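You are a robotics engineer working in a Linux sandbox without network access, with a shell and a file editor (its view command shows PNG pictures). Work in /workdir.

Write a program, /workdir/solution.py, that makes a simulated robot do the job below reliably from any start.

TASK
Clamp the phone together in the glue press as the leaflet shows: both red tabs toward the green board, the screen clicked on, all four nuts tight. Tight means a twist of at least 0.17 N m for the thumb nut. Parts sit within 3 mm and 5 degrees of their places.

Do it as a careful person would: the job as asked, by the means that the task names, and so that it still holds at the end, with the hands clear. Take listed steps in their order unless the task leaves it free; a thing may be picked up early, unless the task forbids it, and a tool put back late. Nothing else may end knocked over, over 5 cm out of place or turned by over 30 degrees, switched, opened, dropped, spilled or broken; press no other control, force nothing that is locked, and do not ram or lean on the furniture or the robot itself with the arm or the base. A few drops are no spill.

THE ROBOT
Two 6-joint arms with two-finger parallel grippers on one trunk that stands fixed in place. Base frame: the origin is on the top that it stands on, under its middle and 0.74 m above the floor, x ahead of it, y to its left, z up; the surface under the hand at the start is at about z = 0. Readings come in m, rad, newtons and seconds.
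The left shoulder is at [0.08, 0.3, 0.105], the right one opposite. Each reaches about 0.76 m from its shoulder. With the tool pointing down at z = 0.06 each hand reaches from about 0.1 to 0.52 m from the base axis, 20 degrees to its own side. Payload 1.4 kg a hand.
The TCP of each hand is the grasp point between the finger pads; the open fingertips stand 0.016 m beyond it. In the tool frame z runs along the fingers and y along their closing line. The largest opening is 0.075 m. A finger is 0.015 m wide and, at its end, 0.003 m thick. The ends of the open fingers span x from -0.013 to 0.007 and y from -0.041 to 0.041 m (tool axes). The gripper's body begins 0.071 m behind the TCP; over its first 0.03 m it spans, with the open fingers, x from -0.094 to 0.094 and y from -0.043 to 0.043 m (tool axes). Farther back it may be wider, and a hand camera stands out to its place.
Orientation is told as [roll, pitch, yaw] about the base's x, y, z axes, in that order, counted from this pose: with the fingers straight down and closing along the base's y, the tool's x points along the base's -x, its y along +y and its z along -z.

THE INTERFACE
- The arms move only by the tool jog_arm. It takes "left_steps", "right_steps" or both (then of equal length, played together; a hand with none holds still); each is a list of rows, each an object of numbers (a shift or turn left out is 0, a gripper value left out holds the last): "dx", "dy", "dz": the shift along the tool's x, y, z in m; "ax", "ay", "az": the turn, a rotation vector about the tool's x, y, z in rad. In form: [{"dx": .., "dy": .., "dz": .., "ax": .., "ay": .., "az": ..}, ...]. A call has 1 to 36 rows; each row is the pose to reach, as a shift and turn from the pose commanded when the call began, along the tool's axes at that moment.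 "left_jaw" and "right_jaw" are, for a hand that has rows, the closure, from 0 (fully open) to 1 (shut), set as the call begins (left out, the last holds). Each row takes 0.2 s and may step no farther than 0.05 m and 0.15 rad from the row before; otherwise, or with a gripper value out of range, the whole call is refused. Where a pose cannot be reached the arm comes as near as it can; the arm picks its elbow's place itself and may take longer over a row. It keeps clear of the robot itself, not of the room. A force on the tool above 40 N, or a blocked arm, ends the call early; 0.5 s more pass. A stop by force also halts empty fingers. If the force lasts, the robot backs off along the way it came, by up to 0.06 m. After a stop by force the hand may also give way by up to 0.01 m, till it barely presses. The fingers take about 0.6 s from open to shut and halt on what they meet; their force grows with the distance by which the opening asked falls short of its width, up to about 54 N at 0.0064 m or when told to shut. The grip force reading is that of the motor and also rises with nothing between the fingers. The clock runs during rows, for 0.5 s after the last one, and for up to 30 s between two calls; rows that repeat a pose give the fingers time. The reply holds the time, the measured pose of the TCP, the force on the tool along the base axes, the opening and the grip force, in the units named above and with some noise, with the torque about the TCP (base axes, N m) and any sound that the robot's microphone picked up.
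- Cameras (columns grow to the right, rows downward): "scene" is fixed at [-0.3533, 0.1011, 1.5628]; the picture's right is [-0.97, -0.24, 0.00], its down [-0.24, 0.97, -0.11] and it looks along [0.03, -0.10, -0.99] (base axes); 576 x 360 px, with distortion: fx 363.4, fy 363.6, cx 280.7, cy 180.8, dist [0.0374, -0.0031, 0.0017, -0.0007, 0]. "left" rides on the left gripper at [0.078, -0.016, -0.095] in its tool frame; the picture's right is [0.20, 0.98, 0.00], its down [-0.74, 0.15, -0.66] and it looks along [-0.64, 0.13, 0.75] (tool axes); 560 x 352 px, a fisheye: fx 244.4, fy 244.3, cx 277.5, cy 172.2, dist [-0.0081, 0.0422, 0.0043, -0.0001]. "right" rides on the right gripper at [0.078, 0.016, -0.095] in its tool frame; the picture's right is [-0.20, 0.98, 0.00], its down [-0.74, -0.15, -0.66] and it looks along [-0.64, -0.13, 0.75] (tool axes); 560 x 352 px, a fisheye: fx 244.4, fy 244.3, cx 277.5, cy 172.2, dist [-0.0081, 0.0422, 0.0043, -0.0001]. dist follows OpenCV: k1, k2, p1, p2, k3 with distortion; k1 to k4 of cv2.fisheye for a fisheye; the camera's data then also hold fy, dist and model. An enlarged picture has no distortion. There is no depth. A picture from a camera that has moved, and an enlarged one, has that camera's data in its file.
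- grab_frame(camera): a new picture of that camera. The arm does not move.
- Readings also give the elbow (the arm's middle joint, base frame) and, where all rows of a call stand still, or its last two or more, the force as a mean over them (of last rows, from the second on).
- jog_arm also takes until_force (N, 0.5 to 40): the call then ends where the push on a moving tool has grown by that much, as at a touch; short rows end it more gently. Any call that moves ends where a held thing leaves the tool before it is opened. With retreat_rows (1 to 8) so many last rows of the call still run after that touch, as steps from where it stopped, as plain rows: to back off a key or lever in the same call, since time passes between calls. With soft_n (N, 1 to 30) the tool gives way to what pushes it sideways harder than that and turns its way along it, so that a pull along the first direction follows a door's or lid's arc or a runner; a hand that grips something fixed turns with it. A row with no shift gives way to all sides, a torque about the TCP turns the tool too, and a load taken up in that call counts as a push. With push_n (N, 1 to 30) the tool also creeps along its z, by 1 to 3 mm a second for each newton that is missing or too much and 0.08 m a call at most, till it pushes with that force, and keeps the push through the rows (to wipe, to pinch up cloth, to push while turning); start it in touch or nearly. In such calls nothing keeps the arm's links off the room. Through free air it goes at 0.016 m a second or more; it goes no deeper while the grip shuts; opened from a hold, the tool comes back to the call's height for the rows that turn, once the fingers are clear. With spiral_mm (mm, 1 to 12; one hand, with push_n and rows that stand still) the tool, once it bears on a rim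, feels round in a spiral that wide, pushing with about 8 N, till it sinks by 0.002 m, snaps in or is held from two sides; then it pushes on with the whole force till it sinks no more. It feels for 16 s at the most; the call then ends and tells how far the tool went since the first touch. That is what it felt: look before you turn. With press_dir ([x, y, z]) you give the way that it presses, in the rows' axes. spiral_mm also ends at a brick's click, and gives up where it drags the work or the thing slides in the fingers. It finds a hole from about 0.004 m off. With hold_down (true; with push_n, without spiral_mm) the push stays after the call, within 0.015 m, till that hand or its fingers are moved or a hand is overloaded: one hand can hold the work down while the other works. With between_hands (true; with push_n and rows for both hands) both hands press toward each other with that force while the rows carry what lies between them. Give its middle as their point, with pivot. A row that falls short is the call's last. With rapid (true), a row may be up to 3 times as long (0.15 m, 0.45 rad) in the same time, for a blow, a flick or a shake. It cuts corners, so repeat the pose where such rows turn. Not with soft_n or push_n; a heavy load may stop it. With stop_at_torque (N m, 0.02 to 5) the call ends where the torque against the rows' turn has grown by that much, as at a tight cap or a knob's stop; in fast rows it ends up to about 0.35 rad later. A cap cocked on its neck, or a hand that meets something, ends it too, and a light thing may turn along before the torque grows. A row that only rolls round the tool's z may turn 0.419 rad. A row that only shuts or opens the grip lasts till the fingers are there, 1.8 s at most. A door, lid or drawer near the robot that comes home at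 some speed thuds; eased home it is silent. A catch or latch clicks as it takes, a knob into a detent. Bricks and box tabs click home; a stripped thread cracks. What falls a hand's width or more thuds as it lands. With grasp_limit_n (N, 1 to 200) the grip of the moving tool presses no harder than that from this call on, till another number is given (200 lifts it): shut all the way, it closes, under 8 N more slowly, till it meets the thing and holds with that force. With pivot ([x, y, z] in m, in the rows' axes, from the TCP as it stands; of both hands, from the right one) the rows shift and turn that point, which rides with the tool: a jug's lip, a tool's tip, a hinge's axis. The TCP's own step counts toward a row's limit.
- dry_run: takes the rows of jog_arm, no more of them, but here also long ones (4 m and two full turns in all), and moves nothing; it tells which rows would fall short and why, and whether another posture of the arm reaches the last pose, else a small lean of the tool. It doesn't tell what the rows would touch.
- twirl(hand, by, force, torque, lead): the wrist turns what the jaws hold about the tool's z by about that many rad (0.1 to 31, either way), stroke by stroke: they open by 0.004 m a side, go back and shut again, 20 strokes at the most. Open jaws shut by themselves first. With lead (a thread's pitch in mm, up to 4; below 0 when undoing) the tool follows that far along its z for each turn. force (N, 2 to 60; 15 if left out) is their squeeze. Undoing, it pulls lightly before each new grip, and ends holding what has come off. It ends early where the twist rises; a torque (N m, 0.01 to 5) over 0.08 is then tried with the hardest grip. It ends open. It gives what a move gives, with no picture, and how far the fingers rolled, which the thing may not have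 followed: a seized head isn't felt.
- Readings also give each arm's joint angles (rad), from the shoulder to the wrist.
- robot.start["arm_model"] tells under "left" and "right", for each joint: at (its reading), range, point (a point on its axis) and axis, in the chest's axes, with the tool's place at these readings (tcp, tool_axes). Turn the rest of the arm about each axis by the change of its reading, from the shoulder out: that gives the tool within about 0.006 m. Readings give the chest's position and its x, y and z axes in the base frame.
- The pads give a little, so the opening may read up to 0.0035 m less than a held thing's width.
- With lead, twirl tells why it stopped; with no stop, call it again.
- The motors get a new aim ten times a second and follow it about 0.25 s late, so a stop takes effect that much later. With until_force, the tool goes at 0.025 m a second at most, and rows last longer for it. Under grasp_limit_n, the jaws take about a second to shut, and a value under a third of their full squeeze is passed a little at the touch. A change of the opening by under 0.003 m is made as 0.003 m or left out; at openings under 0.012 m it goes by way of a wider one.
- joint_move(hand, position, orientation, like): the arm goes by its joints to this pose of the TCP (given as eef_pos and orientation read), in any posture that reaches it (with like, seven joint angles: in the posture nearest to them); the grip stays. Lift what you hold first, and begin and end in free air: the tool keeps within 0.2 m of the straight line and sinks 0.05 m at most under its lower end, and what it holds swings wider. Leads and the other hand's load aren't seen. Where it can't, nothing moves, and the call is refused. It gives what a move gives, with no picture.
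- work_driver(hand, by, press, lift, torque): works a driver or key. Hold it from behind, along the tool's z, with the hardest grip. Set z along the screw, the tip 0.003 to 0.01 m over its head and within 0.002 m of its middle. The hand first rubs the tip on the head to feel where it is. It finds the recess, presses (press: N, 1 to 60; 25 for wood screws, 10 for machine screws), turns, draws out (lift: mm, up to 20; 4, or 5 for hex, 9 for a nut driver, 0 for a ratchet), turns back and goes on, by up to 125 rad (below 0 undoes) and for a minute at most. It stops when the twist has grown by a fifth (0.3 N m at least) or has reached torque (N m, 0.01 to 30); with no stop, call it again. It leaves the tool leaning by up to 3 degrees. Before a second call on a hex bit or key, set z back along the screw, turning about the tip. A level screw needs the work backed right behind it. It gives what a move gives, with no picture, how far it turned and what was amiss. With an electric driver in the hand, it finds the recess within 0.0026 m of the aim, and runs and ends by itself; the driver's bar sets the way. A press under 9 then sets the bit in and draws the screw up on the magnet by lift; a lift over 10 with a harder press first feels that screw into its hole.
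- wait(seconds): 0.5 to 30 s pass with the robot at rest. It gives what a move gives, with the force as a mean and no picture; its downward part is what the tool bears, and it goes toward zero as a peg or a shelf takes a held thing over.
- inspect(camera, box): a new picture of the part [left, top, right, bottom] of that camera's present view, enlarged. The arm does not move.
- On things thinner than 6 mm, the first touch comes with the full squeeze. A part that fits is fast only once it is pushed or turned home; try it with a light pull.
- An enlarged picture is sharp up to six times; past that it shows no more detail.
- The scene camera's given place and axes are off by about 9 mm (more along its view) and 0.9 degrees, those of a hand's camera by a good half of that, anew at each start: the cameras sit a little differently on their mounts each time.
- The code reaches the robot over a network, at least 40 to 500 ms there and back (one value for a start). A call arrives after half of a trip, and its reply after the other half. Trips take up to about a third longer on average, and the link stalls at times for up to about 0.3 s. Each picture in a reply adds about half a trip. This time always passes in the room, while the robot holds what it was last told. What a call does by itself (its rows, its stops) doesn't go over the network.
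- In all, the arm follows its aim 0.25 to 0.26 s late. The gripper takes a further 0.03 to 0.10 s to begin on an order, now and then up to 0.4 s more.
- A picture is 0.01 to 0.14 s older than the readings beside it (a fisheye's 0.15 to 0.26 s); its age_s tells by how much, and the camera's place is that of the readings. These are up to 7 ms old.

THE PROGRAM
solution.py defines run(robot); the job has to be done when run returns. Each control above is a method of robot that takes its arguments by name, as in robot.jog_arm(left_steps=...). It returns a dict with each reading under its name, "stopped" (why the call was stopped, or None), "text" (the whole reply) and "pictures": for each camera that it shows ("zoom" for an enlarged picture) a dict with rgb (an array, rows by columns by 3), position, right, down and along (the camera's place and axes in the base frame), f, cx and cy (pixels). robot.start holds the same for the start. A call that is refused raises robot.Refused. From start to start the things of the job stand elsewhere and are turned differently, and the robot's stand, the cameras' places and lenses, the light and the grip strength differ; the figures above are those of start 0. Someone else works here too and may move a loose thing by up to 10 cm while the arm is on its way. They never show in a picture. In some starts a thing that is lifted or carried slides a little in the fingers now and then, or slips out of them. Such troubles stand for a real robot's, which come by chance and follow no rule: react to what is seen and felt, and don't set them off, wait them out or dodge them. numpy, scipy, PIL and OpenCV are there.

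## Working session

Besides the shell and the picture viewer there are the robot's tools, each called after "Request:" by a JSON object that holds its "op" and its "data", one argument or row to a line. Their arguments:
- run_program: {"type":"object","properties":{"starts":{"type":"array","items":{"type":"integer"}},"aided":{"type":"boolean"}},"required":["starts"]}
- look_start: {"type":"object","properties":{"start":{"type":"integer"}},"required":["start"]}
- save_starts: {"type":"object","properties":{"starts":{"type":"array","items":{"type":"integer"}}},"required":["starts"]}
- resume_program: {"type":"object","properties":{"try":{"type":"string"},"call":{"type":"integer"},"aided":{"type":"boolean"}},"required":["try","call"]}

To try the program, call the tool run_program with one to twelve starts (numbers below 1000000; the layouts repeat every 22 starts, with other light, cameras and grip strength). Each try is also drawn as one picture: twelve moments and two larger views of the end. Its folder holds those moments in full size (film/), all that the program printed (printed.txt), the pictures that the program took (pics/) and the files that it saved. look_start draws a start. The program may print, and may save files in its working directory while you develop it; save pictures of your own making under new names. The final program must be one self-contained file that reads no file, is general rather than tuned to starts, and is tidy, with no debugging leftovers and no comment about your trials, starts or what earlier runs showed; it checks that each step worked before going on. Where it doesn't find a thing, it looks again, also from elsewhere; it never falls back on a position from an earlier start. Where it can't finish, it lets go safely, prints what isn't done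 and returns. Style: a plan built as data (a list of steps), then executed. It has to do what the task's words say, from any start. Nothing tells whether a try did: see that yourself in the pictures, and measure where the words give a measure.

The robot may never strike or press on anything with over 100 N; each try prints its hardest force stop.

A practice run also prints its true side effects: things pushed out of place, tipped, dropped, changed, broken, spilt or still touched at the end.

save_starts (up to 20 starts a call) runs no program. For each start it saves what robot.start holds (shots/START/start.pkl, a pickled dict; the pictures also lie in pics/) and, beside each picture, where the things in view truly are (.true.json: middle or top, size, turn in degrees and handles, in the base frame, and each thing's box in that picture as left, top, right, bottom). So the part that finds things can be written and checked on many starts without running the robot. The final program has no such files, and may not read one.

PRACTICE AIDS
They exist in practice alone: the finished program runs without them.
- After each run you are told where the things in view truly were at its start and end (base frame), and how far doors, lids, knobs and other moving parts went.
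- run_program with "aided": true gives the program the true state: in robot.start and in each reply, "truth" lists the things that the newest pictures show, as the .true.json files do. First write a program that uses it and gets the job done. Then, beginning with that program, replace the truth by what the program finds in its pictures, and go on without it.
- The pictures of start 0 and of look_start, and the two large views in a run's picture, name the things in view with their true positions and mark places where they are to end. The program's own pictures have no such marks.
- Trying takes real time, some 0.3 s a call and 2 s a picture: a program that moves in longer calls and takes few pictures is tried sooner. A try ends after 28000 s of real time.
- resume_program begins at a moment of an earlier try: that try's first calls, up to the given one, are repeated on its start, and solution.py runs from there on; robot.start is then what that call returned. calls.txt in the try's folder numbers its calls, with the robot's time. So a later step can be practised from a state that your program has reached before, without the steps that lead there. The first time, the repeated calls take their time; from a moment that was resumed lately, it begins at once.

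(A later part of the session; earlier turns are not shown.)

```bash
cd /workdir; cat dev/p7_work.py
```

```text
# ---------------------------------------------------------------- taking and putting

SLACK = 2.2 * MM
PITCH, TURN_STEP, AROUND_NUT = 1.0 * MM, 0.135, 0.038
# Heights of a nut's foot: where its thread begins, and just free of its bar.
NUT_START, NUT_FREE = 58.45 * MM, 52.85 * MM
# How far the nuts go down in one round of tightening, and how far off their heights may look in a picture.
NUT_ROUND, NUT_DOUBT = 0.17 * MM, 1.8 * MM
# The twist that the nuts are given, in N m. Each loses some of it as the others are turned.
TIGHT = 0.31


class Seat:
    """A part's place in the press (mm, degrees).

    It first meets its guides at gate above that place, and is let go at drop above it. A seat
    that is on another part follows that part. A shallow one has guides so low that the part is
    always felt in. Where the guides don't ensure a good fit, strict tells how far the part may
    lie aside, too high and turned before it is laid anew.
    """

    def __init__(self, kind, x, y, z, yaw, gate, drop=0.0, on=None, shallow=False, strict=None):
        self.kind, self.pose = kind, flat(x * MM, y * MM, z * MM, np.radians(yaw))
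        self.gate, self.drop, self.on, self.shallow, self.strict = gate * MM, drop * MM, on, shallow, strict
        self.thing, self.tries = None, 0

    def reopen(self):
        self.thing.done, self.thing = False, None


class Stud(Seat):
    """The seat of a nut. The nut's height is kept by counting its turns, which is finer than sight.

    twist is what the nut last took, and give the angle by which it then turned before it was tight.
    """

    def __init__(self, x, y):
        super().__init__(NUT, x, y, 58.2, 0, 0.8)
        self.height, self.twist, self.give, self.sweeps = NUT_START, 0.0, np.inf, {}

    def foot(self, press):
        return carry(press, np.r_[self.pose[:2, 3], self.height])

    def angle_to(self, height):
        return (self.height - height) / PITCH * 2 * np.pi

    def count(self, before, after):
        """Counts the turn of a hand that held the nut between these poses. Returns its angle."""
        angle = wrapped(yaw_of(before) - yaw_of(after) - 2) + 2
        self.height -= angle * PITCH / (2 * np.pi)
        return angle


class Worker:
    """Carries out the steps of the plan."""

    def __init__(self, robot):
        self.robot, self.bench = robot, Bench(robot)
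        self.planner = Planner(self.bench)

    def get_ready(self):
        self.bench.survey()

    def recover(self):
        """After a trouble: sets down what is held, or notes where it was lost, and lifts the empty hands."""
        bench = self.bench
        for arm in bench.arms:
            if arm.parked or bench.press is None:
                continue
            arm.relax()
            if arm.load and arm.holds():
                self.set_aside(arm, self.planner.resting_place(arm))
            elif arm.load:
                thing, arm.load = arm.load, None
                thing.pose = arm.tool() @ arm.grip
                bench.miss(thing)
            elif arm.opening > 2 * MM:
                arm.shift_jaws(arm.opening + RELEASE)
            bench.drive(arm, bench.aloft(arm, arm.joints), **arm.jaw(WIDEST))
            if bench.ready:
                bench.notice(arm.look())

    def withdraw(self):
        for arm in self.bench.arms:
            self.bench.park(arm)

    def place_of(self, seat):
        """The seat's pose in the frame of the press."""
        if seat.on is None:
            return seat.pose
        below = inverse(self.bench.press.pose) @ seat.on.thing.pose
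        return flat(*below[:2, 3], 0, yaw_of(below)) @ seat.pose

    def choose(self, seat):
        """The next grasp that serves the seat, and whether it leads straight there."""
        bench, planner = self.bench, self.planner
        bench.find(seat.kind)
        planner.known = {}
        goal = raised(bench.press.pose @ self.place_of(seat), seat.drop)
        goals = planner.turns(seat.kind, goal)
        suits = self.can_turn(seat) if seat.kind is NUT else lambda arm, goal, grip: seat.kind.span(grip) == seat.kind.width
        for _ in range(60):
            grasp, direct = self.next_grasp(seat, goal, goals, suits)
            if planner.vetted(grasp):
                return grasp, direct
        raise Trouble(f"the {seat.kind.name} lies too near to the robot")

    def next_grasp(self, seat, goal, goals, suits):
        """The best grasp of a thing for the seat, or else the one that clears the way for it."""
        bench, planner = self.bench, self.planner
        grasps = [grasp for thing in bench.loose(seat.kind) for grasp in [planner.direct(thing, goals, suits)] if grasp]
        grasp = min(grasps, key=lambda grasp: grasp.cost + 10 * len(self.lying_on(grasp.thing)), default=None)
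        direct = grasp is not None
        for thing in bench.loose(seat.kind):
            grasp = grasp or planner.relay(thing, goals, suits)
        for _ in range(3):
            if grasp is None:
                break
            hindrances = self.lying_on(grasp.thing) + grasp.hindrances
            if direct:
                hindrances += [thing for thing in bench.loose() if thing is not grasp.thing
                               and min(thing.clearance(seat.kind.model, raised(goal, lift)) for lift in (0, 0.01)) < 3 * MM]
            if not hindrances:
                return grasp, direct
            grasp, direct = planner.relay(hindrances[0]), False
        raise Trouble(f"there is no way to take the {seat.kind.name}")

    def lying_on(self, thing):
        """The loose things that would be lifted along with it."""
        model, top = thing.kind.model, carry(thing.pose, thing.kind.model.middle)[2]
        return [other for other in self.bench.loose() if carry(other.pose, other.kind.model.middle)[2] > top
                and other is not thing and min(other.clearance(model, raised(thing.pose, lift * MM)) for lift in (2, 4, 7)) < -0.5 * MM]

    def fetch(self, seat):
        """Ends with a thing for the seat in one hand, and returns the grasp. Clears the way as needed."""
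        bench, self.planner.loyalty = self.bench, 0.4
        grasp, direct = self.choose(seat)
        for number in range(10):
            arm = grasp.arm
            say('plan', arm.hand, grasp.thing.kind.name, 'direct' if direct else 'relay to %s' % mm(gap(grasp.goal, np.eye(4))), 'cost %.2f' % grasp.cost, 'hold', mm(gap(grasp.hold, frame(axes=DOWN))), 'open', grasp.opening)
            aim = grasp.thing.pose
            above = bench.aloft(arm, arm.solve(aim @ grasp.hold))
            bench.travel(arm, above, **arm.jaw(WIDEST))
            view = arm.look()
            bench.notice(view)
            self.planner.loyalty += 0.8
            grasp, direct = self.choose(seat)
            thing = grasp.thing
            if grasp.arm is arm and (plainly_shows(view, thing.kind, thing.pose, bench.scene(thing))
                                     or number and norm(gap(thing.pose, aim)[:3]) < 0.005):
                self.take(grasp)
                if direct and (bench.knows_well(seat.kind) or seat.tries or number > 3):
                    return grasp
                self.set_aside(arm, self.planner.resting_place(arm) if direct else grasp.goal)
                self.planner.loyalty = 0.4
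                grasp, direct = self.choose(seat)
        raise Trouble(f"the {seat.kind.name} could not be fetched")

    def take(self, grasp):
        """Looks closely at the thing from just above, comes down on it, and grips it."""
        bench, arm, thing, kind = self.bench, grasp.arm, grasp.thing, grasp.thing.kind
        self.planner.failures.append((kind, arm, thing.pose @ grasp.hold))
        lift = kind.model.high[2] - kind.tips + 0.009
        bench.travel(arm, arm.nearest(thing.pose @ raised(grasp.hold, lift)), **arm.jaw(grasp.opening))
        view = arm.look(carry(thing.pose, kind.model.corners * 1.1 + np.sign(kind.model.corners) * 3 * MM))
        fit = fit_loose(view, kind, thing.pose, bench.scene(thing))
        if fit:
            bench.learn_print(view, thing, fit)
        if not bench.sharpen(view, thing, fit) or fit.support < 0.55:
            thing.merit = 0.0
            raise Trouble(f"the {kind.name} is not where it was")
        say('  close', round(fit.support, 2), fit.count, mm(gap(fit.pose, thing.pose)), 'at', mm(gap(fit.pose, np.eye(4))), 'f', round(view.f))
        moved, thing.pose, thing.trusted = gap(fit.pose, thing.pose)[:2], fit.pose, True
        if norm(moved) > 0.012:
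            raise Trouble(f"the {kind.name} lies a little off")
        arm.glide(arm.nearest(thing.pose @ raised(grasp.hold, lift - 4 * MM), arm.joints))
        arm.get_down(thing.pose @ grasp.hold, kind)
        arm.shift_jaws(0, grasp_limit_n=kind.squeeze)
        arm.load, arm.grip = thing, squared(inverse(arm.tool()) @ thing.pose, grasp.grip)
        arm.first_grip = arm.grip
        say('  grip', arm.opening, arm.reply[arm.hand + '_finger_force'], mm(gap(arm.grip, grasp.grip)))
        if not arm.holds():
            arm.load = None
            raise Trouble(f"the fingers have missed the {kind.name}")
        arm.rise(0.012)
        self.planner.failures.pop()

    def sight_load(self, arm, view):
        """Fits the held thing in a picture from its hand. The farther it seems to have slid, the clearer it has to show."""
        thing, tool = arm.load, arm.tool()
        turn, fits = np.kron(np.eye(2), tool[:3, :3]), []
        for size in (1, 4, 10):
            spread = np.array([1.2 * MM * size, 0.5 * MM, 1.2 * MM * size, 0.012, 0.03 * size, 0.012])
            fits.append(fit_closely([view], thing.kind.model, tool @ arm.first_grip, turn @ np.diag(spread ** 2) @ turn.T,
                                    self.bench.scene(thing), 3 * MM * size ** 0.7))
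        ranked = sorted(fits, key=lambda fit: 4 * fits.index(fit) - fit.weight)
        for fit in ranked if thing.kind in self.bench.prints else ranked[:1]:
            slide = gap(inverse(tool) @ self.bench.sharpen(view, thing, fit).pose, arm.first_grip)
            say('  load', fits.index(fit), round(fit.support, 2), fit.count, mm(slide))
            if fit.support > np.interp(norm(slide * LEVER), [2 * MM, 8 * MM], [0.6, 0.82]) and fit.count >= 25:
                arm.grip = inverse(tool) @ fit.pose
                return
        raise Trouble(f"the {thing.kind.name} does not sit in the fingers as it should")

    def let_go(self, arm):
        thing, arm.load = arm.load, None
        thing.pose = arm.tool() @ arm.grip
        arm.shift_jaws(thing.kind.span(arm.grip) + RELEASE)
        arm.rise(thing.kind.model.high[2] - thing.kind.tips + 0.006)
        return thing

    def set_aside(self, arm, spot):
        tool = spot @ inverse(arm.grip)
        self.bench.travel(arm, arm.nearest(raised(tool, 0.012)))
        arm.reach(arm.nearest(raised(tool, max(0.5 * MM, MM - arm.load.kind.tips)), arm.joints))
        self.let_go(arm).pose = spot

    def survey_press(self, arm, around):
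        """An enlarged picture around these points, and the pose in which this hand now sees the press."""
        whole, view = arm.look(), arm.look(around)
        press = self.bench.sight_press(arm, [view, whole])
        if press is None:
            raise Trouble("the press does not show where it should")
        return view, press

    def insert(self, grasp, seat):
        """Brings the held thing over its seat, lines it up by sight, and lowers it in. Returns where the seat is."""
        bench, arm = self.bench, grasp.arm
        place = inverse(bench.press.pose) @ raised(grasp.goal, -seat.drop)
        hover, press = seat.gate + 0.008, bench.press.pose

        def aim(height):
            goal = press @ raised(place, height)
            return arm.nearest(goal @ inverse(arm.grip), None if height == hover else arm.joints)

        def height_now():
            return (inverse(press @ place) @ arm.tool() @ arm.grip)[2, 3]

        def sighted_miss(height):
            nonlocal press
            view, press = self.survey_press(arm, np.vstack([carry(arm.tool() @ arm.grip, seat.kind.model.corners),
                                                            carry(press, press_marks(place))]))
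            self.sight_load(arm, view)
            say('  off', mm(gap(arm.tool(aim(height)), arm.tool())))
            return gap(arm.tool(aim(height)), arm.tool()) * LEVER

        for _ in range(5):
            bench.travel(arm, aim(hover))
            miss = sighted_miss(hover)
            if arm.solve(press @ place @ inverse(arm.grip), arm.joints) is None:
                break
            if norm(miss) > 5 * MM:
                continue
            for _ in range(3):
                arm.settle(aim(seat.gate + 4 * MM))
                say('  settled', mm(gap(arm.tool() @ arm.grip, press @ raised(place, seat.gate + 4 * MM))))
                if not seat.strict or norm(np.delete(sighted_miss(seat.gate + 4 * MM), 2)) < 1.2 * MM:
                    break
            for height in sorted({max(seat.gate - 4 * MM, seat.drop), seat.drop}, reverse=True):
                arm.reach(aim(height), 2 * MM)
                say('  lowered', round(height / MM, 1), mm(gap(arm.tool() @ arm.grip, press @ raised(place, height))), arm.reply[arm.hand + '_contact_force'])
                if height_now() > height + SLACK or seat.shallow:
                    arm.feel_round(aim(max(height - 1.5 * MM, height_now() - 4 * MM)))
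                    say('  felt', mm(gap(arm.tool() @ arm.grip, press @ raised(place, height))), arm.reply[arm.hand + '_contact_force'])
                    arm.reach(aim(height), 2 * MM)
                if height_now() > height + SLACK:
                    break
            else:
                return press @ place
        raise Trouble(f"the {seat.kind.name} does not go into its place")

    def offset(self, seat, thing):
        """The nearest pose that the seat allows the thing, and the thing's gap from it."""
        place = min(self.planner.turns(seat.kind, self.bench.press.pose @ self.place_of(seat)),
                    key=lambda pose: norm(gap(pose, thing.pose)))
        return place, gap(thing.pose, place)

    def seated(self, seat, thing, view, press, limits=(2.4, 3.2, 3.5)):
        """Whether the view, which shows the press in that pose, shows the thing in its seat.

        limits are how far it may lie aside, too high (mm) and turned (degrees).
        """
        shift = press @ inverse(self.bench.press.pose)
        fit = fit_resting(view, seat.kind, shift @ self.offset(seat, thing)[0], self.bench.scene(thing), 2 * MM)
        if not self.bench.sharpen(view, thing, fit) or fit.support < 0.6:
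            thing.merit = 0.0
            return False
        thing.pose = inverse(shift) @ fit.pose
        miss = self.offset(seat, thing)[1]
        say('  seat', seat.kind.name, round(fit.support, 2), fit.count, mm(miss))
        return miss[2] > -4 * MM and np.all(np.less([norm(miss[:2]) / MM, miss[2] / MM, np.degrees(norm(miss[3:]))], limits))
< truncated lines 292-324 >
...earer_arm(), seat, thing)):
            grasp = self.fetch(seat)
            self.insert(grasp, seat)
            seat.tries += 1
            if not self.confirm(grasp.arm, seat, self.let_go(grasp.arm)):
                raise Trouble(f"the {seat.kind.name} does not sit in its place")

    # The screen's clips

    def click(self, seat, under):
        """Presses on the middle of the screen until its clips snap. If they don't, it and the part under it are laid anew."""
        for lower in (under, seat):
            if lower.thing is None:
                self.fit_part(lower)
        bench, screen, self.planner.known = self.bench, seat.thing, {}
        tools = [levelled(screen.pose) @ frame((0, 0, SCREEN.model.high[2] + TIP * MM), rotation((0, 0, yaw)) @ DOWN)
                 for yaw in np.arange(8) * np.pi / 4]
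        options = [(stance.cost + 0.4 * arm.parked + 0.1 * norm(gap(tool, arm.tool())), arm, tool)
                   for arm in bench.arms for tool in tools for stance in [self.planner.stance(arm, tool, screen, [0.0])] if stance]
        if not options:
            raise Trouble("the screen is out of reach")
        _, arm, tool = min(options, key=lambda option: option[0])
        bench.travel(arm, arm.nearest(raised(tool, 0.012)), **arm.jaw(0, grasp_limit_n=20))
        arm.reach(arm.nearest(raised(tool, MM), arm.joints))
        for force in (12, 22, 26, 30):
            if not self.clicked():
                arm.push(force)
        arm.rise(0.015)
        if not self.clicked():
            under.reopen()
            seat.reopen()
            raise Trouble("the screen has not clicked on")

    def clicked(self):
        return [sound for sound in self.bench.sounds if sound != "crack"][-1:] == ["snap"]

    # The nuts

    def sweep(self, arm, stud):
        """The longest run of yaws, clockwise, through which the upright hand can turn the stud's nut."""
        bench, point = self.bench, carry(self.bench.press.pose @ stud.pose, (0, 0, -5 * MM))

        def free(yaw):
            tool = over_nut(point, yaw)
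            joints = arm.solve(tool)
            return (joints is not None and arm.solve(raised(tool, 0.028), joints) is not None and arm.spare(joints) > 0.04
                    and bench.outer_room(arm, joints) > 0.01 and bench.inner_room(arm, joints) > -0.01 and bench.allows(arm, tool))

        if arm not in stud.sweeps:
            yaws = arm.azimuth(point) + np.arange(2.2, -2.2, -TURN_STEP)
            stud.sweeps[arm] = max((list(run) for good, run in itertools.groupby(yaws, free) if good), key=len, default=[])
            say('  sweep', arm.hand, len(stud.sweeps[arm]))
        return stud.sweeps[arm]

    def can_turn(self, stud):
        """A test of whether a grasp leaves the hand upright at the stud, with room for a long first stroke."""
        sweeps = {arm: self.sweep(arm, stud) for arm in self.bench.arms}
        stroke = np.clip(max(map(len, sweeps.values())) - 4, 3, 14)

        def suits(arm, goal, grip):
            yaw = yaw_of((goal @ inverse(grip))[:3, :3] @ DOWN)
            return tilt_of(grip) < 0.02 and any(abs(wrapped(yaw - free)) < TURN_STEP / 2 for free in sweeps[arm][:-stroke])

        return suits

    def stroke(self, arm, tool, point, angle, step=TURN_STEP, **options):
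        """Turns the hand clockwise about the point, beginning in the pose tool. Returns whether nothing stopped it."""
        path = [arm.nearest(tool, arm.joints)]
        for share in np.linspace(0, 1, int(abs(angle) / step) + 2)[1:]:
            path.append(arm.nearest(spun(tool, point, -angle * share), path[-1]))
        return arm.trace(path, 1, **options)

    def start_nut(self, stud):
        """Sets a nut on the stud and turns it until a light pull shows that the thread holds it."""
        nut = self.fallen_in(stud)
        if nut is None:
            grasp = self.fetch(stud)
            if not any(self.catch_thread(grasp, stud) for _ in range(4)):
                raise Trouble("the nut does not catch its thread")
            nut = self.let_go(grasp.arm)
        nut.pose, nut.done, stud.thing = frame(stud.foot(self.bench.press.pose)), True, nut

    def catch_thread(self, grasp, stud):
        arm, place = grasp.arm, self.insert(grasp, stud)
        point, tool = place[:3, 3], raised(place, -MM) @ inverse(arm.grip)
        angle = wrapped(yaw_of(tool[:3, :3] @ DOWN) - self.sweep(arm, stud)[-1] - 2.5) + 2.5
        stud.height, start = NUT_START, arm.tool()
        self.stroke(arm, tool, point, angle, stop_at_torque=0.2)
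        before = arm.tool()
        stud.count(start, before)
        arm.rise(6 * MM)
        say('  pull', round(angle, 2), mm(gap(arm.tool(), before)), arm.reply[arm.hand + '_contact_force'], mm(gap(before @ arm.grip, place)))
        caught = STIFFNESS * gap(arm.tool(), before)[2] < -arm.reply[arm.hand + "_contact_force"][2]
        arm.relax()
        return caught

    def sight_nut(self, arm, stud):
        """Where this hand now sees the foot of the stud's nut, or None. A count that is far from that is dropped."""
        bench, nut = self.bench, stud.thing
        view, press = self.survey_press(arm, np.vstack([carry(nut.pose, NUT.model.corners * 1.3),
                                                        carry(bench.press.pose, press_marks(stud.pose))]))
        spread = [0.3 * MM, 0.3 * MM, 3 * MM, 0.003, 0.003, 0.001]
        fits = [fit_closely([view], NUT.model, raised(frame(stud.foot(press)), rise), spread, bench.scene(nut))
                for rise in (0, NUT_START - stud.height)]
        fit = fits[0] if fits[0].support > 0.75 else max(fits, key=lambda fit: fit.weight)
        height = (inverse(press) @ fit.pose)[2, 3]
        say('  nut', round(fit.support, 2), fit.count, 'z %.1f counted %.2f' % (height / MM, stud.height / MM))
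        if fit.support < 0.5:
            return None
        if abs(height - stud.height) > NUT_DOUBT:
            stud.height = NUT_START if height > NUT_START - NUT_DOUBT else height
        nut.pose = frame(stud.foot(bench.press.pose))
        return fit.pose[:3, 3]

    def straddle(self, stud, stroke):
        """Brings open fingers down around the stud's nut, with room for a stroke of that length if may be.

        Returns the arm, the nut's foot, the hand's yaw and the length of stroke that there is room for.
        """
        bench, nut = self.bench, stud.thing
        sweeps = {arm: self.sweep(arm, stud) for arm in bench.arms}
        arm = max(bench.arms, key=lambda arm: min(len(sweeps[arm]), stroke / TURN_STEP) * (0.7 if arm.parked else 1))
        yaws = sweeps[arm]
        if len(yaws) < 4:
            raise Trouble("a nut is out of reach")
        spare = max(0, len(yaws) - 1 - int(stroke / TURN_STEP)) // 2
        for yaw in (yaws[spare], yaws[-1 - spare], yaws[len(yaws) // 2]):
            bench.travel(arm, arm.nearest(raised(over_nut(nut.pose[:3, 3], yaw), 0.02)), **arm.jaw(AROUND_NUT))
            point = self.sight_nut(arm, stud)
            if point is not None:
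                break
        else:
            stud.reopen()
            bench.miss(nut)
            raise Trouble("a nut does not show on its stud")
        if yaw != yaws[spare]:
            bench.travel(arm, arm.nearest(raised(over_nut(point, yaws[spare]), 0.02)))
        arm.get_down(over_nut(point, yaws[spare]), NUT)
        return arm, point, yaws[spare], yaws[spare] - yaws[-1 - spare]

    def grip_nut(self, arm, squeeze):
        arm.shift_jaws(0, grasp_limit_n=squeeze)
        if abs(arm.opening - NUT.width) > 3 * MM:
            raise Trouble("the fingers have missed a nut")

    def run_down(self, stud):
        """Spins a nut down its stud, stroke by stroke, until it is just free of the bar."""
        for _ in range(3):
            if stud.thing is None:
                self.start_nut(stud)
            arm, point, yaw, length = self.straddle(stud, 3.4)
            free = True
            while free and stud.angle_to(NUT_FREE) > 0.3:
                self.grip_nut(arm, NUT.squeeze)
                start = arm.tool()
                free = self.stroke(arm, over_nut(point, yaw), point, min(length, stud.angle_to(NUT_FREE)), stop_at_torque=0.18)
                angle = stud.count(start, arm.tool())
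                point = point - (0, 0, angle * PITCH / (2 * np.pi))
                arm.drag.append(arm.twist())
                say('  stroke %.2f, at %.2f' % (angle, stud.height / MM), arm.opening, arm.reply[arm.hand + '_contact_force'], arm.reply[arm.hand + '_ft_torque'])
                arm.shift_jaws(AROUND_NUT)
                if free and stud.angle_to(NUT_FREE) > 0.3:
                    self.stroke(arm, over_nut(point, yaw - angle), point, -angle, 2 * TURN_STEP, rapid=True)
            arm.rise(0.02)
            if self.sight_nut(arm, stud) is not None and stud.angle_to(NUT_FREE) <= 0.3:
                return
        if stud.height > NUT_FREE + NUT_DOUBT:
            raise Trouble("a nut does not run down its stud")

    def wind(self, stud, height, twist):
        """Turns a nut in small steps until it is down at that height, or takes the twist."""
        arm, point, yaw, length = self.straddle(stud, 1.6)
        self.grip_nut(arm, 200)
        angle, most, twists = 0.0, min(max(stud.angle_to(height), 0.2), length, 1.6), [0.0]
        while np.mean(twists[-2:]) < twist and twists[-1] < twist + 0.06 and angle < most - 0.06:
            angle += 0.065 if twists[-1] > 0.7 * TIGHT or angle == 0 else 0.13
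            before = arm.tool()
            arm.play([arm.nearest(over_nut(point, yaw - angle), arm.joints)] * 2)
            stud.count(before, arm.tool())
            twists.append(arm.twist() - np.median(arm.drag))
        stud.twist = max(twists[-2:])
        stud.give = angle if stud.twist >= TIGHT else np.inf
        say('  wind %.2f to %.2f' % (angle, stud.height / MM), np.round(twists[1:], 2), 'drag %.2f' % np.median(arm.drag), arm.opening, arm.reply[arm.hand + '_finger_force'])
        arm.shift_jaws(AROUND_NUT)
        arm.rise(0.02)

    def tighten(self, studs):
        """Winds the nuts down in rounds, level with each other, until all are tight and none gives much any more."""
        while max(stud.give for stud in studs) > 0.5 or np.mean([stud.give for stud in studs]) > 0.3:
            stud = min(studs, key=lambda stud: stud.tries)
            if stud.tries >= 14:
                if min(stud.twist for stud in studs) >= TIGHT:
                    return
                raise Trouble("the nuts do not get tight")
            if stud.thing is None:
                self.run_down(stud)
            twist = min(TIGHT, min(other.twist for other in studs) + 0.17)
            self.wind(stud, NUT_FREE - (stud.tries + 1) * NUT_ROUND, twist)
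            stud.tries += 1

    def inspect_work(self, seats):
        """Makes sure that the screen is still clicked on, and that the parts on top still sit in their places."""
        for seat in seats:
            if seat.thing is None:
                self.fit_part(seat)
        unseen = list(seats)
        for overview in self.overviews(self.nearer_arm(), self.bench.press.pose[:3, 3]):
            unseen = [seat for seat in unseen if not self.seated(seat, seat.thing, *overview, (3, 3.2, 4.5))]
            if not unseen:
                break
        else:
            for seat in unseen:
                if seat.kind is STOP:
                    seat.reopen()
            raise Trouble(f"the {unseen[0].kind.name} does not show in its place")
        if not self.clicked() or "crack" in self.bench.sounds:
            raise Trouble("something was heard to give way in the press")


def over_nut(point, yaw):
    """The pose of the upright tool that holds a nut whose foot is at the point."""
    return flat(*point, yaw) @ frame((0, 0, NUT.tips + TIP * MM), DOWN)


def squared(seen, planned):
    """The grip once the closing fingers have centred the thing and turned it to face them."""
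    step = gap(seen, planned)
    return nudged(planned, step * [1, 0, 1, 0, 1, 0])


def press_marks(place):
    """Points of the press around a place in it, that a picture of that place should take in."""
    points = np.array([(x, y, 0.02) for x in (-0.05, 0.05) for y in (-0.06, 0.06)])
    return points + [0.7, 0, 0] * place[:3, 3]


# ---------------------------------------------------------------- the plan

def make_plan():
    """The steps in the leaflet's order, each as (what it does, the Worker's method, its arguments)."""
    stops = [Seat(STOP, side * PIN_X, 0, 12, side * 90, 10.1) for side in (1, -1)]
    body = Seat(BODY, 0, 0, 20, 0, 18, 0.3)
    battery = Seat(BATTERY, -10.5, 0, 21.5, 0, 4, on=body, shallow=True, strict=(2.4, 1.3, 2.4))
    screen = Seat(SCREEN, 0, 0, 28, 0, 10, 0.3, on=body)
    pad = Seat(PAD, 0, 0, 28.5, 0, 9.5, 0.5, strict=(2.0, 3.2, 3.5))
    plate = Seat(PLATE, 0, 0, 36.5, 0, 1.5, 0.5, strict=(1.6, 3.2, 3))
    bars = [Seat(BAR, side * STUD_X, 0, 42.5, 90, 16.5, 3.5) for side in (1, -1)]
    studs = [Stud(x * STUD_X, y * STUD_Y) for x, y in ((1, 1), (-1, -1), (1, -1), (-1, 1))]
    return [
        ("find the press and the parts", Worker.get_ready),
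        *((f"put end stop {n} on its pins", Worker.fit_part, seat) for n, seat in enumerate(stops, 1)),
        ("lay the phone body between the stops", Worker.fit_part, body),
        ("lay the battery in, its tab toward the board", Worker.fit_part, battery),
        ("lay the screen on, its tab toward the board", Worker.fit_part, screen),
        ("click the screen on", Worker.click, screen, battery),
        ("lay the pad on the screen", Worker.fit_part, pad),
        ("lay the pressure plate on the pad", Worker.fit_part, plate),
        *((f"put clamp bar {n} over its studs", Worker.fit_part, seat) for n, seat in enumerate(bars, 1)),
        *((f"screw nut {n} on", Worker.run_down, stud) for n, stud in enumerate(studs, 1)),
        ("tighten the nuts, crosswise", Worker.tighten, studs),
        ("look the work over", Worker.inspect_work, [*stops, plate]),
    ]


def attempt(robot, action, *arguments, tries=1, mend=None):
    """Runs the action until it works, mending after each trouble. Returns whether it has worked."""
    for _ in range(tries):
        try:
            action(*arguments)
            return True
        except (Trouble, robot.Refused) as trouble:
            print(f"Trouble: {trouble}.")
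            say('TROUBLE')
            if mend:
                attempt(robot, mend, tries=3)
    return False


def run(robot):
    worker, plan = Worker(robot), make_plan()
    while plan:
        _, method, *arguments = plan[0]
        if not attempt(robot, method, worker, *arguments, tries=8, mend=worker.recover):
            break
        plan.pop(0)
    if worker.bench.press and not attempt(robot, worker.withdraw, tries=2, mend=worker.recover):
        plan.append(("draw the hands back",))
    print("Not done: " + "; ".join(step[0] for step in plan) + "." if plan else "The phone is clamped in the press.")
```

```bash
cd /workdir; sed -n 290,326p dev/p7_work.py; cat dev/p2_parts.py; cat dev/lab.py | sed -n 1,122p
```

```text
        say('  seat', seat.kind.name, round(fit.support, 2), fit.count, mm(miss))
        return miss[2] > -4 * MM and np.all(np.less([norm(miss[:2]) / MM, miss[2] / MM, np.degrees(norm(miss[3:]))], limits))

    def overviews(self, arm, point):
        """Yields enlarged pictures of the press, and its pose in them: from above the hand, then from elsewhere."""
        bench = self.bench
        places = [bench.aloft(arm, arm.joints)] if norm(arm.tool()[:2, 3] - point[:2]) < 0.05 else []
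        for joints in itertools.chain(places, itertools.islice(bench.viewpoints(arm, point, (0.2, 0.24, 0.28)), 0, 7, 6)):
            bench.travel(arm, joints, **arm.jaw(WIDEST))
            with contextlib.suppress(Trouble):
                yield self.survey_press(arm, carry(bench.press.pose, PRESS.model.corners * [0.9, 0.9, 1]))

    def confirm(self, arm, seat, thing):
        """Looks whether the thing sits in its seat. If so, it is done."""
        overviews = self.overviews(arm, thing.pose[:3, 3])
        if seat.strict and seat.tries < 4:
            verdicts = (self.seated(seat, thing, *overview, seat.strict) for overview in itertools.islice(overviews, 1))
        else:
            verdicts = (self.seated(seat, thing, *overview) for overview in overviews)
        if any(verdicts):
            thing.done, seat.thing = True, thing
        return thing.done

    def nearer_arm(self):
        return min(self.bench.arms, key=lambda arm: norm(self.bench.press.pose[:3, 3] - arm.points[0]) + 0.15 * arm.parked)

    def fallen_in(self, seat):
        """A loose thing that already lies in the seat, if there is one."""
        self.bench.find(seat.kind)
        return next((thing for thing in self.bench.loose(seat.kind)
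                     if norm(self.offset(seat, thing)[1] * [1, 1, 0.5, 0.05, 0.05, 0.05]) < 4 * MM), None)

    def fit_part(self, seat):
        thing = None if seat.strict and seat.tries else self.fallen_in(seat)
        if not (thing and self.confirm(self.nearer_arm(), seat, thing)):
            grasp = self.fetch(seat)
            self.insert(grasp, seat)
# ---------------------------------------------------------------- the things of the job

SIGNS = tuple(itertools.product((1, -1), repeat=2))
STUD_X, STUD_Y, PIN_X, PIN_Y = 36.0, 47.05, 72.8, 22.0
PHONE_LENGTH, TIP = 124.0, 16.0


def peg(width, tip_width, x, y, bottom, neck, top, colour="steel", edges="upper"):
    shaft, tip = circle(width, x, y), circle(tip_width, x, y)
    return Solid(layers((shaft, bottom), (shaft, neck), (tip, top)), colour, edges)


def press_solids():
    yield slab(200, 125, 0, 12, 2.7, "blue", "upper")
    yield slab(92, 42.1, 12, 19.9, 1.2, "black")
    for sx, sy in SIGNS:
        yield mark(circle(9, 90 * sx, 53.1 * sy), 12.05, "steel")
        yield peg(4.6, 2.8, PIN_X * sx, PIN_Y * sy, 12, 19.1, 22.1)
        yield peg(5.5, 4.1, STUD_X * sx, STUD_Y * sy, 12, 58.35, 59.05)


def stop_solids():
    wall = [(-9.7, 0), (-9.7, 26), (8.3, 26), (10.2, 22), (10.2, 0)]
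    ear = [(37.85, 0), (37.85, 26), (31.9, 26), (30, 22), (30, 0)]
    yield Solid([(x, y, z) for x in (-37.85, 37.85) for y, z in wall], "orange")
    for side in (1, -1):
        yield Solid([(side * x, y, z) for y in (10.2, 22.1) for x, z in ear], "orange")
        yield mark(circle(5.6, side * PIN_Y, 0), 26, "hole")


def body_solids():
    yield prism(rectangle(PHONE_LENGTH, 58.6, round_by=8.15), 0, 1.3, "black", "none")
    for side in (1, -1):
        yield prism(rectangle(108, 2.2, y=28.2 * side), 0, 6.5, "steel", "none")
        yield prism(rectangle(2.2, 43, x=60.9 * side), 0, 6.5, "steel", "none")
    yield mark(rectangle(PHONE_LENGTH, 58.6, round_by=8.15), 6.5, "rim")
    yield mark(rectangle(119.6, 54.2, round_by=5.9), 6.5, "inside")
    yield mark(rectangle(33.5, 50.6, 39.05), 3.5, "green")


def battery_solids():
    yield prism(rectangle(65, 36), 0, 4.5, "dark", "none")
    yield mark(rectangle(64.1, 35.3), 4.5, "black")
    yield mark(rectangle(12.45, 18.1, 25.95), 4.75, "red")


def screen_solids():
    yield prism(rectangle(PHONE_LENGTH, 58.1, round_by=7.6), 0, 1.9, "black")
    yield mark(rectangle(14.4, 18.35, 47), 2.1, "red")


def plate_solids():
    yield prism(rectangle(123, 58.1), 0, 6, "steel", "none")
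    yield mark(rectangle(122, 57.5), 6, "grey")
    yield prism(circle(11.7), 6, 14.4, "black", "upper")
    yield peg(17.7, 15.7, 0, 0, 14.4, 25.4, 26.4, "black", "outline")


def bar_solids():
    yield prism(rectangle(120, 17.8), 0, 10.1, "red")
    for side in (1, -1):
        yield mark(circle(7.3, side * STUD_Y, 0), 10.1, "hole")


def nut_solids():
    yield prism(circle(14), 0, 3.6, "steel", "none")
    yield prism(circle(23.6, sides=24), 3.6, 14, "brass")
    yield mark(circle(6.6), 14, "hole")


class Kind:
    """A sort of thing. Lengths are in mm, and the fingers close along the thing's own y.

    colours are those that it is found by; the first shows as a patch of about that area around
    spot. symmetry tells how often it fits in a full turn (0: round). The fingers squeeze it
    with that many newtons where it has that width, with their tips at that height over its foot.
    """

    def __init__(self, name, solids, colours, spot, area, symmetry, width=0.0, tips=0.0, squeeze=0.0,
                 round_grip=False, spacing=1.5):
        self.name, self.model = name, Model(list(solids), spacing)
        self.colours, self.spot, self.area = colours, np.array(spot) * MM, area * MM ** 2
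        self.symmetry, self.round_grip = symmetry, round_grip
        self.width, self.tips, self.squeeze = width * MM, tips * MM, squeeze
        self.patch = np.vstack([solid.corners for solid in self.model.solids if solid.colour == colours[0]])
        self.length = self.model.high[0] - self.model.low[0]

    def span(self, grip):
        """How wide it is between the fingers in this grip. It is taken by its ends only to be moved aside."""
        return self.width if self.round_grip or abs(grip[1, 1]) > 0.7 else self.length


PRESS = Kind("glue press", press_solids(), ("blue",), (0, 0, 12), 21000, 2, spacing=2.0)
LEAFLET = Kind("leaflet", [Solid(layers((rectangle(420, 193), 0), (rectangle(420, 2, y=39), 265)), "grey")],
               ("grey",), (0, 0, 130), 80000, 2, spacing=6.0)
STOP = Kind("end stop", stop_solids(), ("orange",), (0, 2, 20), 2200, 1, 19.9, 8, 45)
BODY = Kind("phone body", body_solids(), ("green", "inside"), (39, 0, 3.5), 1100, 1, 58.6, 1.2, 25)
BATTERY = Kind("battery", battery_solids(), ("red", "black"), (26.1, 0, 4.5), 240, 1, 36.1, 0.8, 25)
SCREEN = Kind("screen", screen_solids(), ("red", "black"), (47, 0, 2), 260, 1, 58.1, -1.5, 20)
PAD = Kind("pad", [slab(122, 56.9, 0, 7.8, 1.5, "green")], ("green",), (0, 0, 7), 7000, 2, 56.9, 1.5, 15)
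PLATE = Kind("pressure plate", plate_solids(), ("black", "grey"), (0, 0, 20), 330, 2, 17.7, 11, 45, True)
BAR = Kind("clamp bar", bar_solids(), ("red",), (0, 0, 8), 2400, 2, 17.8, 1.6, 50)
NUT = Kind("thumb nut", nut_solids(), ("brass",), (0, 0, 11), 500, 0, 23.6, 3.5, 30, True, spacing=1.0)
STOCK = {STOP: 2, BODY: 1, BATTERY: 1, SCREEN: 1, PAD: 1, PLATE: 1, BAR: 2, NUT: 4}


def finger_section(height, front, back, inner, outer, opening, side):
    return [(x, side * (opening / 2 + y), TIP - height) for x in (front, back) for y in (inner, outer)]


@functools.lru_cache(maxsize=None)
def hand_model(opening, tips_only=False):
    """The gripper in its tool frame, opened by that many mm."""
    sections = [(0, 5.5, -4.3, 0.1, 2.2), (1, 6, -5.5, -0.2, 2.6), (21, 6.4, -23.3, 0.05, 5.9),
                (42, 8, -39, 1, 13), (62, 10, -66, 3, 23), (76, 12, -96, 3, 26)]
    solids = []
    for side in (1, -1):
        rings = [finger_section(*section, opening, side) for section in sections]
        solids.append(Solid(rings[0] + rings[1] + rings[2], "black", "upper"))
        if not tips_only:
            solids += [Solid(lower + upper, "black") for lower, upper in zip(rings[2:], rings[3:])]
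    if tips_only:
        return Model(solids, 0.7)
    solids += [prism(rectangle(110, 124, -41), -100, -60, "black"), prism(rectangle(34, 64, 80), -116, -90, "black"),
               prism(circle(76, -44, sides=8), -150, -100, "black"), prism(circle(140, -44, sides=8), -280, -150, "black")]
    return Model(solids, 3.0)


"""development helpers (not part of the solution)"""
import os,pickle,sys,time,glob,json
_D=os.path.dirname(os.path.abspath(__file__))
for _f in sorted(glob.glob(_D+'/p[0-9]*.py')): exec(compile(open(_f).read(),_f,'exec'))
np.set_printoptions(precision=4,suppress=True,linewidth=170)
def overlay(view,items,scene=(),k=1,reach=3,gain=1.3):
    im=np.clip(view.image[:,:,::-1]*gain,0,255).astype(np.uint8);im=cv2.resize(im,None,fx=k,fy=k,interpolation=cv2.INTER_CUBIC)
    for m,T in items:
        idx,n,off,cl=match_edges(view,m,T,[s for s in scene if s[1] is not T],reach)
        for p,o,c in zip(view.project(carry(T,m.points[idx])),off,cl):
            col=(0,255,0) if abs(o)<1.3 and c>.25 else (255,0,255)
            cv2.circle(im,tuple(((p+.5)*k*16-8).astype(int).tolist()),14,col,-1,cv2.LINE_AA,4)
    return im
def tile(ims,cols,out='/workdir/tmp/a.png',size=None):
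    if size: ims=[cv2.resize(a,(size,int(size*a.shape[0]/a.shape[1])),interpolation=cv2.INTER_AREA) for a in ims]
    W=max(a.shape[1] for a in ims);rows=[]
    for i in range(0,len(ims),cols):
        r=ims[i:i+cols];row=np.zeros((max(a.shape[0] for a in r),W*cols,3),np.uint8)
        for j,a in enumerate(r): row[:a.shape[0],j*W:j*W+a.shape[1]]=a
        rows.append(row)
    cv2.imwrite(out,np.vstack(rows))
def fit_params(build,par,free,obs,iters=4,verbose=True):
    """obs: list of [views,pose,spread,scene,expected(,variant)]; refines free entries of dict par"""
    from scipy.spatial import cKDTree
    for it in range(iters):
        cache={}
        def get(var):
            if var not in cache:
                m=build(par,*var);D=[];key=lambda a:np.c_[a.points,a.normals[0]*1e-3+a.normals[1]*1e-3,a.owner]
                for k in free:
                    q=dict(par);q[k]+=.01;m2=build(q,*var)
                    d,j=cKDTree(key(m2)).query(key(m));dd=(m2.points[j]-m.points)/.01
                    dd-=m.tangents*np.sum(dd*m.tangents,1)[:,None];dd[norm(dd)>3e-3]=0;D.append(dd)
                cache[var]=m,np.array(D)
            return cache[var]
        H=np.eye(len(free))*1.;g=np.zeros(len(free));R=[]
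        for o in obs:
            views,T,sp,scene,ex=o[:5];m,D=get(tuple(o[5:]));f=fit_pose(views,m,T,sp,scene,(6,4,3,2),ex);o[1]=T=f.pose
            A=[];b=[];w=[]
            for v in views:
                idx,n,off,cl=match_edges(v,m,T,scene,8 if it<iters-3 else 3);W=carry(T,m.points[idx]);L=carry(inverse(v.pose),W)
                pull=(np.c_[n,-np.sum(n*L[:,:2],1)/L[:,2]]*v.f/L[:,2:])@v.pose[:3,:3].T
                A.append(np.c_[pull,np.cross(W-T[:3,3],pull),np.einsum('kni,ni->nk',D[:,idx],pull@T[:3,:3])]);b.append(off);w.append(cl/(1+(off/(3 if it<iters-3 else .8))**2))
            A=np.vstack(A);b=np.concatenate(b);w=np.concatenate(w);N=A.T@(A*w[:,None]);r=A.T@(w*b);P=np.diag(1/np.square(sp));N[:6,:6]+=P;r[:6]+=P@gap(ex,T)
            S=N[6:,:6]@np.linalg.inv(N[:6,:6]);H+=N[6:,6:]-S@N[:6,6:];g+=r[6:]-S@r[:6];R.append(np.abs(b[w>.1]))
        d=np.linalg.solve(H,g)
        for k,x in zip(free,d): par[k]+=x
        if verbose and it in(0,iters-1): print('med %.3f'%np.median(np.concatenate(R)),' '.join('%s=%.2f(%.2f)'%(k,par[k],s) for k,s in zip(free,np.sqrt(np.diag(np.linalg.inv(H))))))
    return par
def ortho(view,T,z,xr,yr,k=8,gamma=.6,grid=10,plane='xy'):
    xs=np.arange(xr[0],xr[1],1/k)+.5/k;ys=np.arange(yr[1],yr[0],-1/k)-.5/k;X,Y=np.meshgrid(xs,ys);Z=np.full(X.shape,z)
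    P=np.stack({'xy':[X,Y,Z],'xz':[X,Z,Y],'yz':[Z,X,Y]}[plane],-1)*MM
    im=(255*(np.clip(sample(view.image,view.project(carry(T,P))),0,255)/255)**gamma)[:,:,::-1].astype(np.uint8).copy()
    for x in range(-200,200,grid):
        u=int((x-xr[0])*k);v=int((yr[1]-x)*k)
        cv2.line(im,(u,0),(u,8),(0,255,255));cv2.putText(im,str(x),(u-8,20),0,.35,(0,255,255));cv2.line(im,(0,v),(8,v),(0,255,255));cv2.putText(im,str(x),(9,v+4),0,.35,(0,255,255))
        for y in range(-200,200,grid): cv2.circle(im,(u,int((yr[1]-y)*k)),1,(0,255,255),-1)
    return im
exec(open(_D+'/wrap.py').read())
def load(run):
    return pickle.load(open(glob.glob('/workdir/runs/%s/log.pkl'%run if os.path.isdir('/workdir/runs/'+run) else '/workdir/runs/%s*/log.pkl'%run)[0],'rb'))
def truth(s):
    seen={}
    for f in glob.glob('/workdir/shots/%d/pics/000_*.true.json'%s):
        for t in json.load(open(f))['things']:
            c=t.get('centre') or t.get('top') or t.get('middle')
            if c: seen[(t['name'],tuple(c))]=t
    return seen
NAMES={'end stop':STOP,'open phone body':BODY,'slim battery':BATTERY,'replacement screen':SCREEN,'press pad':PAD,'pressure plate':PLATE,'clamp bar':BAR,'thumb nut':NUT}
def true_poses(tr):
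    out=[]
    for (name,c),t in tr.items():
        if name in NAMES:
            k=NAMES[name]; yaw=np.radians(t['yaw']+(90 if k in(STOP,BAR) else 0))
            T=flat(*c,yaw)@frame(-k.model.middle); out.append((k,T,t.get('tilt',0)))
    return out
def mkview(image,f,centre,fish,pose):
    v=View.__new__(View); v.image,v.f,v.centre,v.fisheye,v.pose=image,f,centre,fish,pose
    v.size=np.array(image.shape[1::-1]); v.hsv=cv2.cvtColor(image,cv2.COLOR_RGB2HSV); v.shades={}; return v
def replay(run,exp,upto=None):
    exec(open(_D+'/'+exp+'.py').read(),globals()); log=load(run); logged_run(None,job,old=log[:upto] if upto else log); return log
def record(run,upto=None):
    """replays a run with its own solution.py and records the close fits"""
    d=glob.glob('/workdir/runs/%s*/'%run)[0]; g={'__name__':'x'}
    exec(compile(open(d+'solution.py').read(),'sol','exec'),g)
    rec=[]; orig=g['fit_closely']; vinit=g['View'].__init__
    def vi(s,picture,pose,balance=1.0,riders=()): vinit(s,picture,pose,balance,riders); s.n=len(g['ROBOT'].log)-1; s.balance=balance
    g['View'].__init__=vi
    def fp(views,model,start,spread,scene,far=4*MM):
        f=orig(views,model,start,spread,scene,far); v=views[0]
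        nm=lambda m:next((k for k,x in g.items() if isinstance(x,g['Kind']) and x.model is m),None)
        arm=next(a for a in g['W'].bench.arms if not a.parked)
        rec.append(dict(n=v.n,kind=nm(model),who=[fr.name for fr in __import__('traceback').extract_stack() if fr.name in('take','sight_load','seated','sight_nut')][-1],start=start,pose=f.pose,spread=spread,far=far,support=f.support,count=f.count,weight=f.weight,
             cam=v.pose,balance=v.balance,opening=arm.opening,fingers=arm.fingers,scene=[(nm(m),T) for m,T in scene]))
        return f
    g['fit_closely']=fp; g['say']=lambda *a:None
    log=load(run); init=g['Logged'].__init__
    g['Logged'].__init__=lambda s,robot,old=None,upto_=None:init(s,None,log[:upto] if upto else log,None)
    g['checkpoint']=lambda *a:None; g['run'](None)
    for r in rec: r['reply']=log[r['n']][2]
    pickle.dump(rec,open('/workdir/tmp/rec_%s.pkl'%run,'wb')); return g
def recs(run,kind=None):
    out={}
    for r in pickle.load(open('/workdir/tmp/rec_%s.pkl'%run,'rb')):
        if r['kind'] is None or kind and r['kind']!=kind or (r['n'],r['kind']) in out: continue
        r['v']=View(list(_unpack(r['reply'])['pictures'].values())[0],r['cam'],r['balance'],[(hand_model(round(r['opening']*1e3)),r['fingers'])]); r['run']=run
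        r['K']=globals()[r['kind']]; r['sc']=[(globals()[k].model,T) for k,T in r['scene'] if k]; out[r['n'],r['kind']]=r
    return list(out.values())
def state(run,n):
    global ROBOT
    ROBOT=Logged(None,load(run),None)
    return load_state(glob.glob('/workdir/runs/%s*/'%run)[0]+'ck_%03d.pkl'%n)
def truth_at(log,n):
    tr=log[n][2].get('truth')
    th=tr['things'] if isinstance(tr,dict) and 'things' in tr else tr
    if isinstance(th,dict): th=[t for v in th.values() for t in (v['things'] if isinstance(v,dict) else v)]
    return th or []
def true_at(log,n,name,near=None):
    for k in range(n,max(0,n-8),-1):
        if isinstance(log[k][2],str): continue
        c=[t for t in truth_at(log,k) if name in t['name']]
        if c: return c[0] if near is None else min(c,key=lambda t:norm(np.array(t['centre'])-near))
```

```bash
cd /workdir; cat tmp/t14.py; python tmp/t14.py 025_start28 466 473 520; grep -n "" runs/025_start28/printed.txt | sed -n '/#44[0-9]/,$p' | head -70 | cut -c1-200
```

```text
import sys; sys.path.insert(0,'/workdir/dev'); from lab import *; import lab
log=load(sys.argv[1]); ims=[]
for n in map(int,sys.argv[2:]):
    r=lab._unpack(log[n][2]); p=list(r['pictures'].values())[0]; im=(255*(p['rgb'][:,:,::-1]/255)**.7).astype(np.uint8).copy(); cv2.putText(im,str(n),(5,20),0,.7,(0,255,255),2); ims.append(im)
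tile(ims,2 if len(ims)<5 else 3,size=700 if len(ims)<5 else 520)
```

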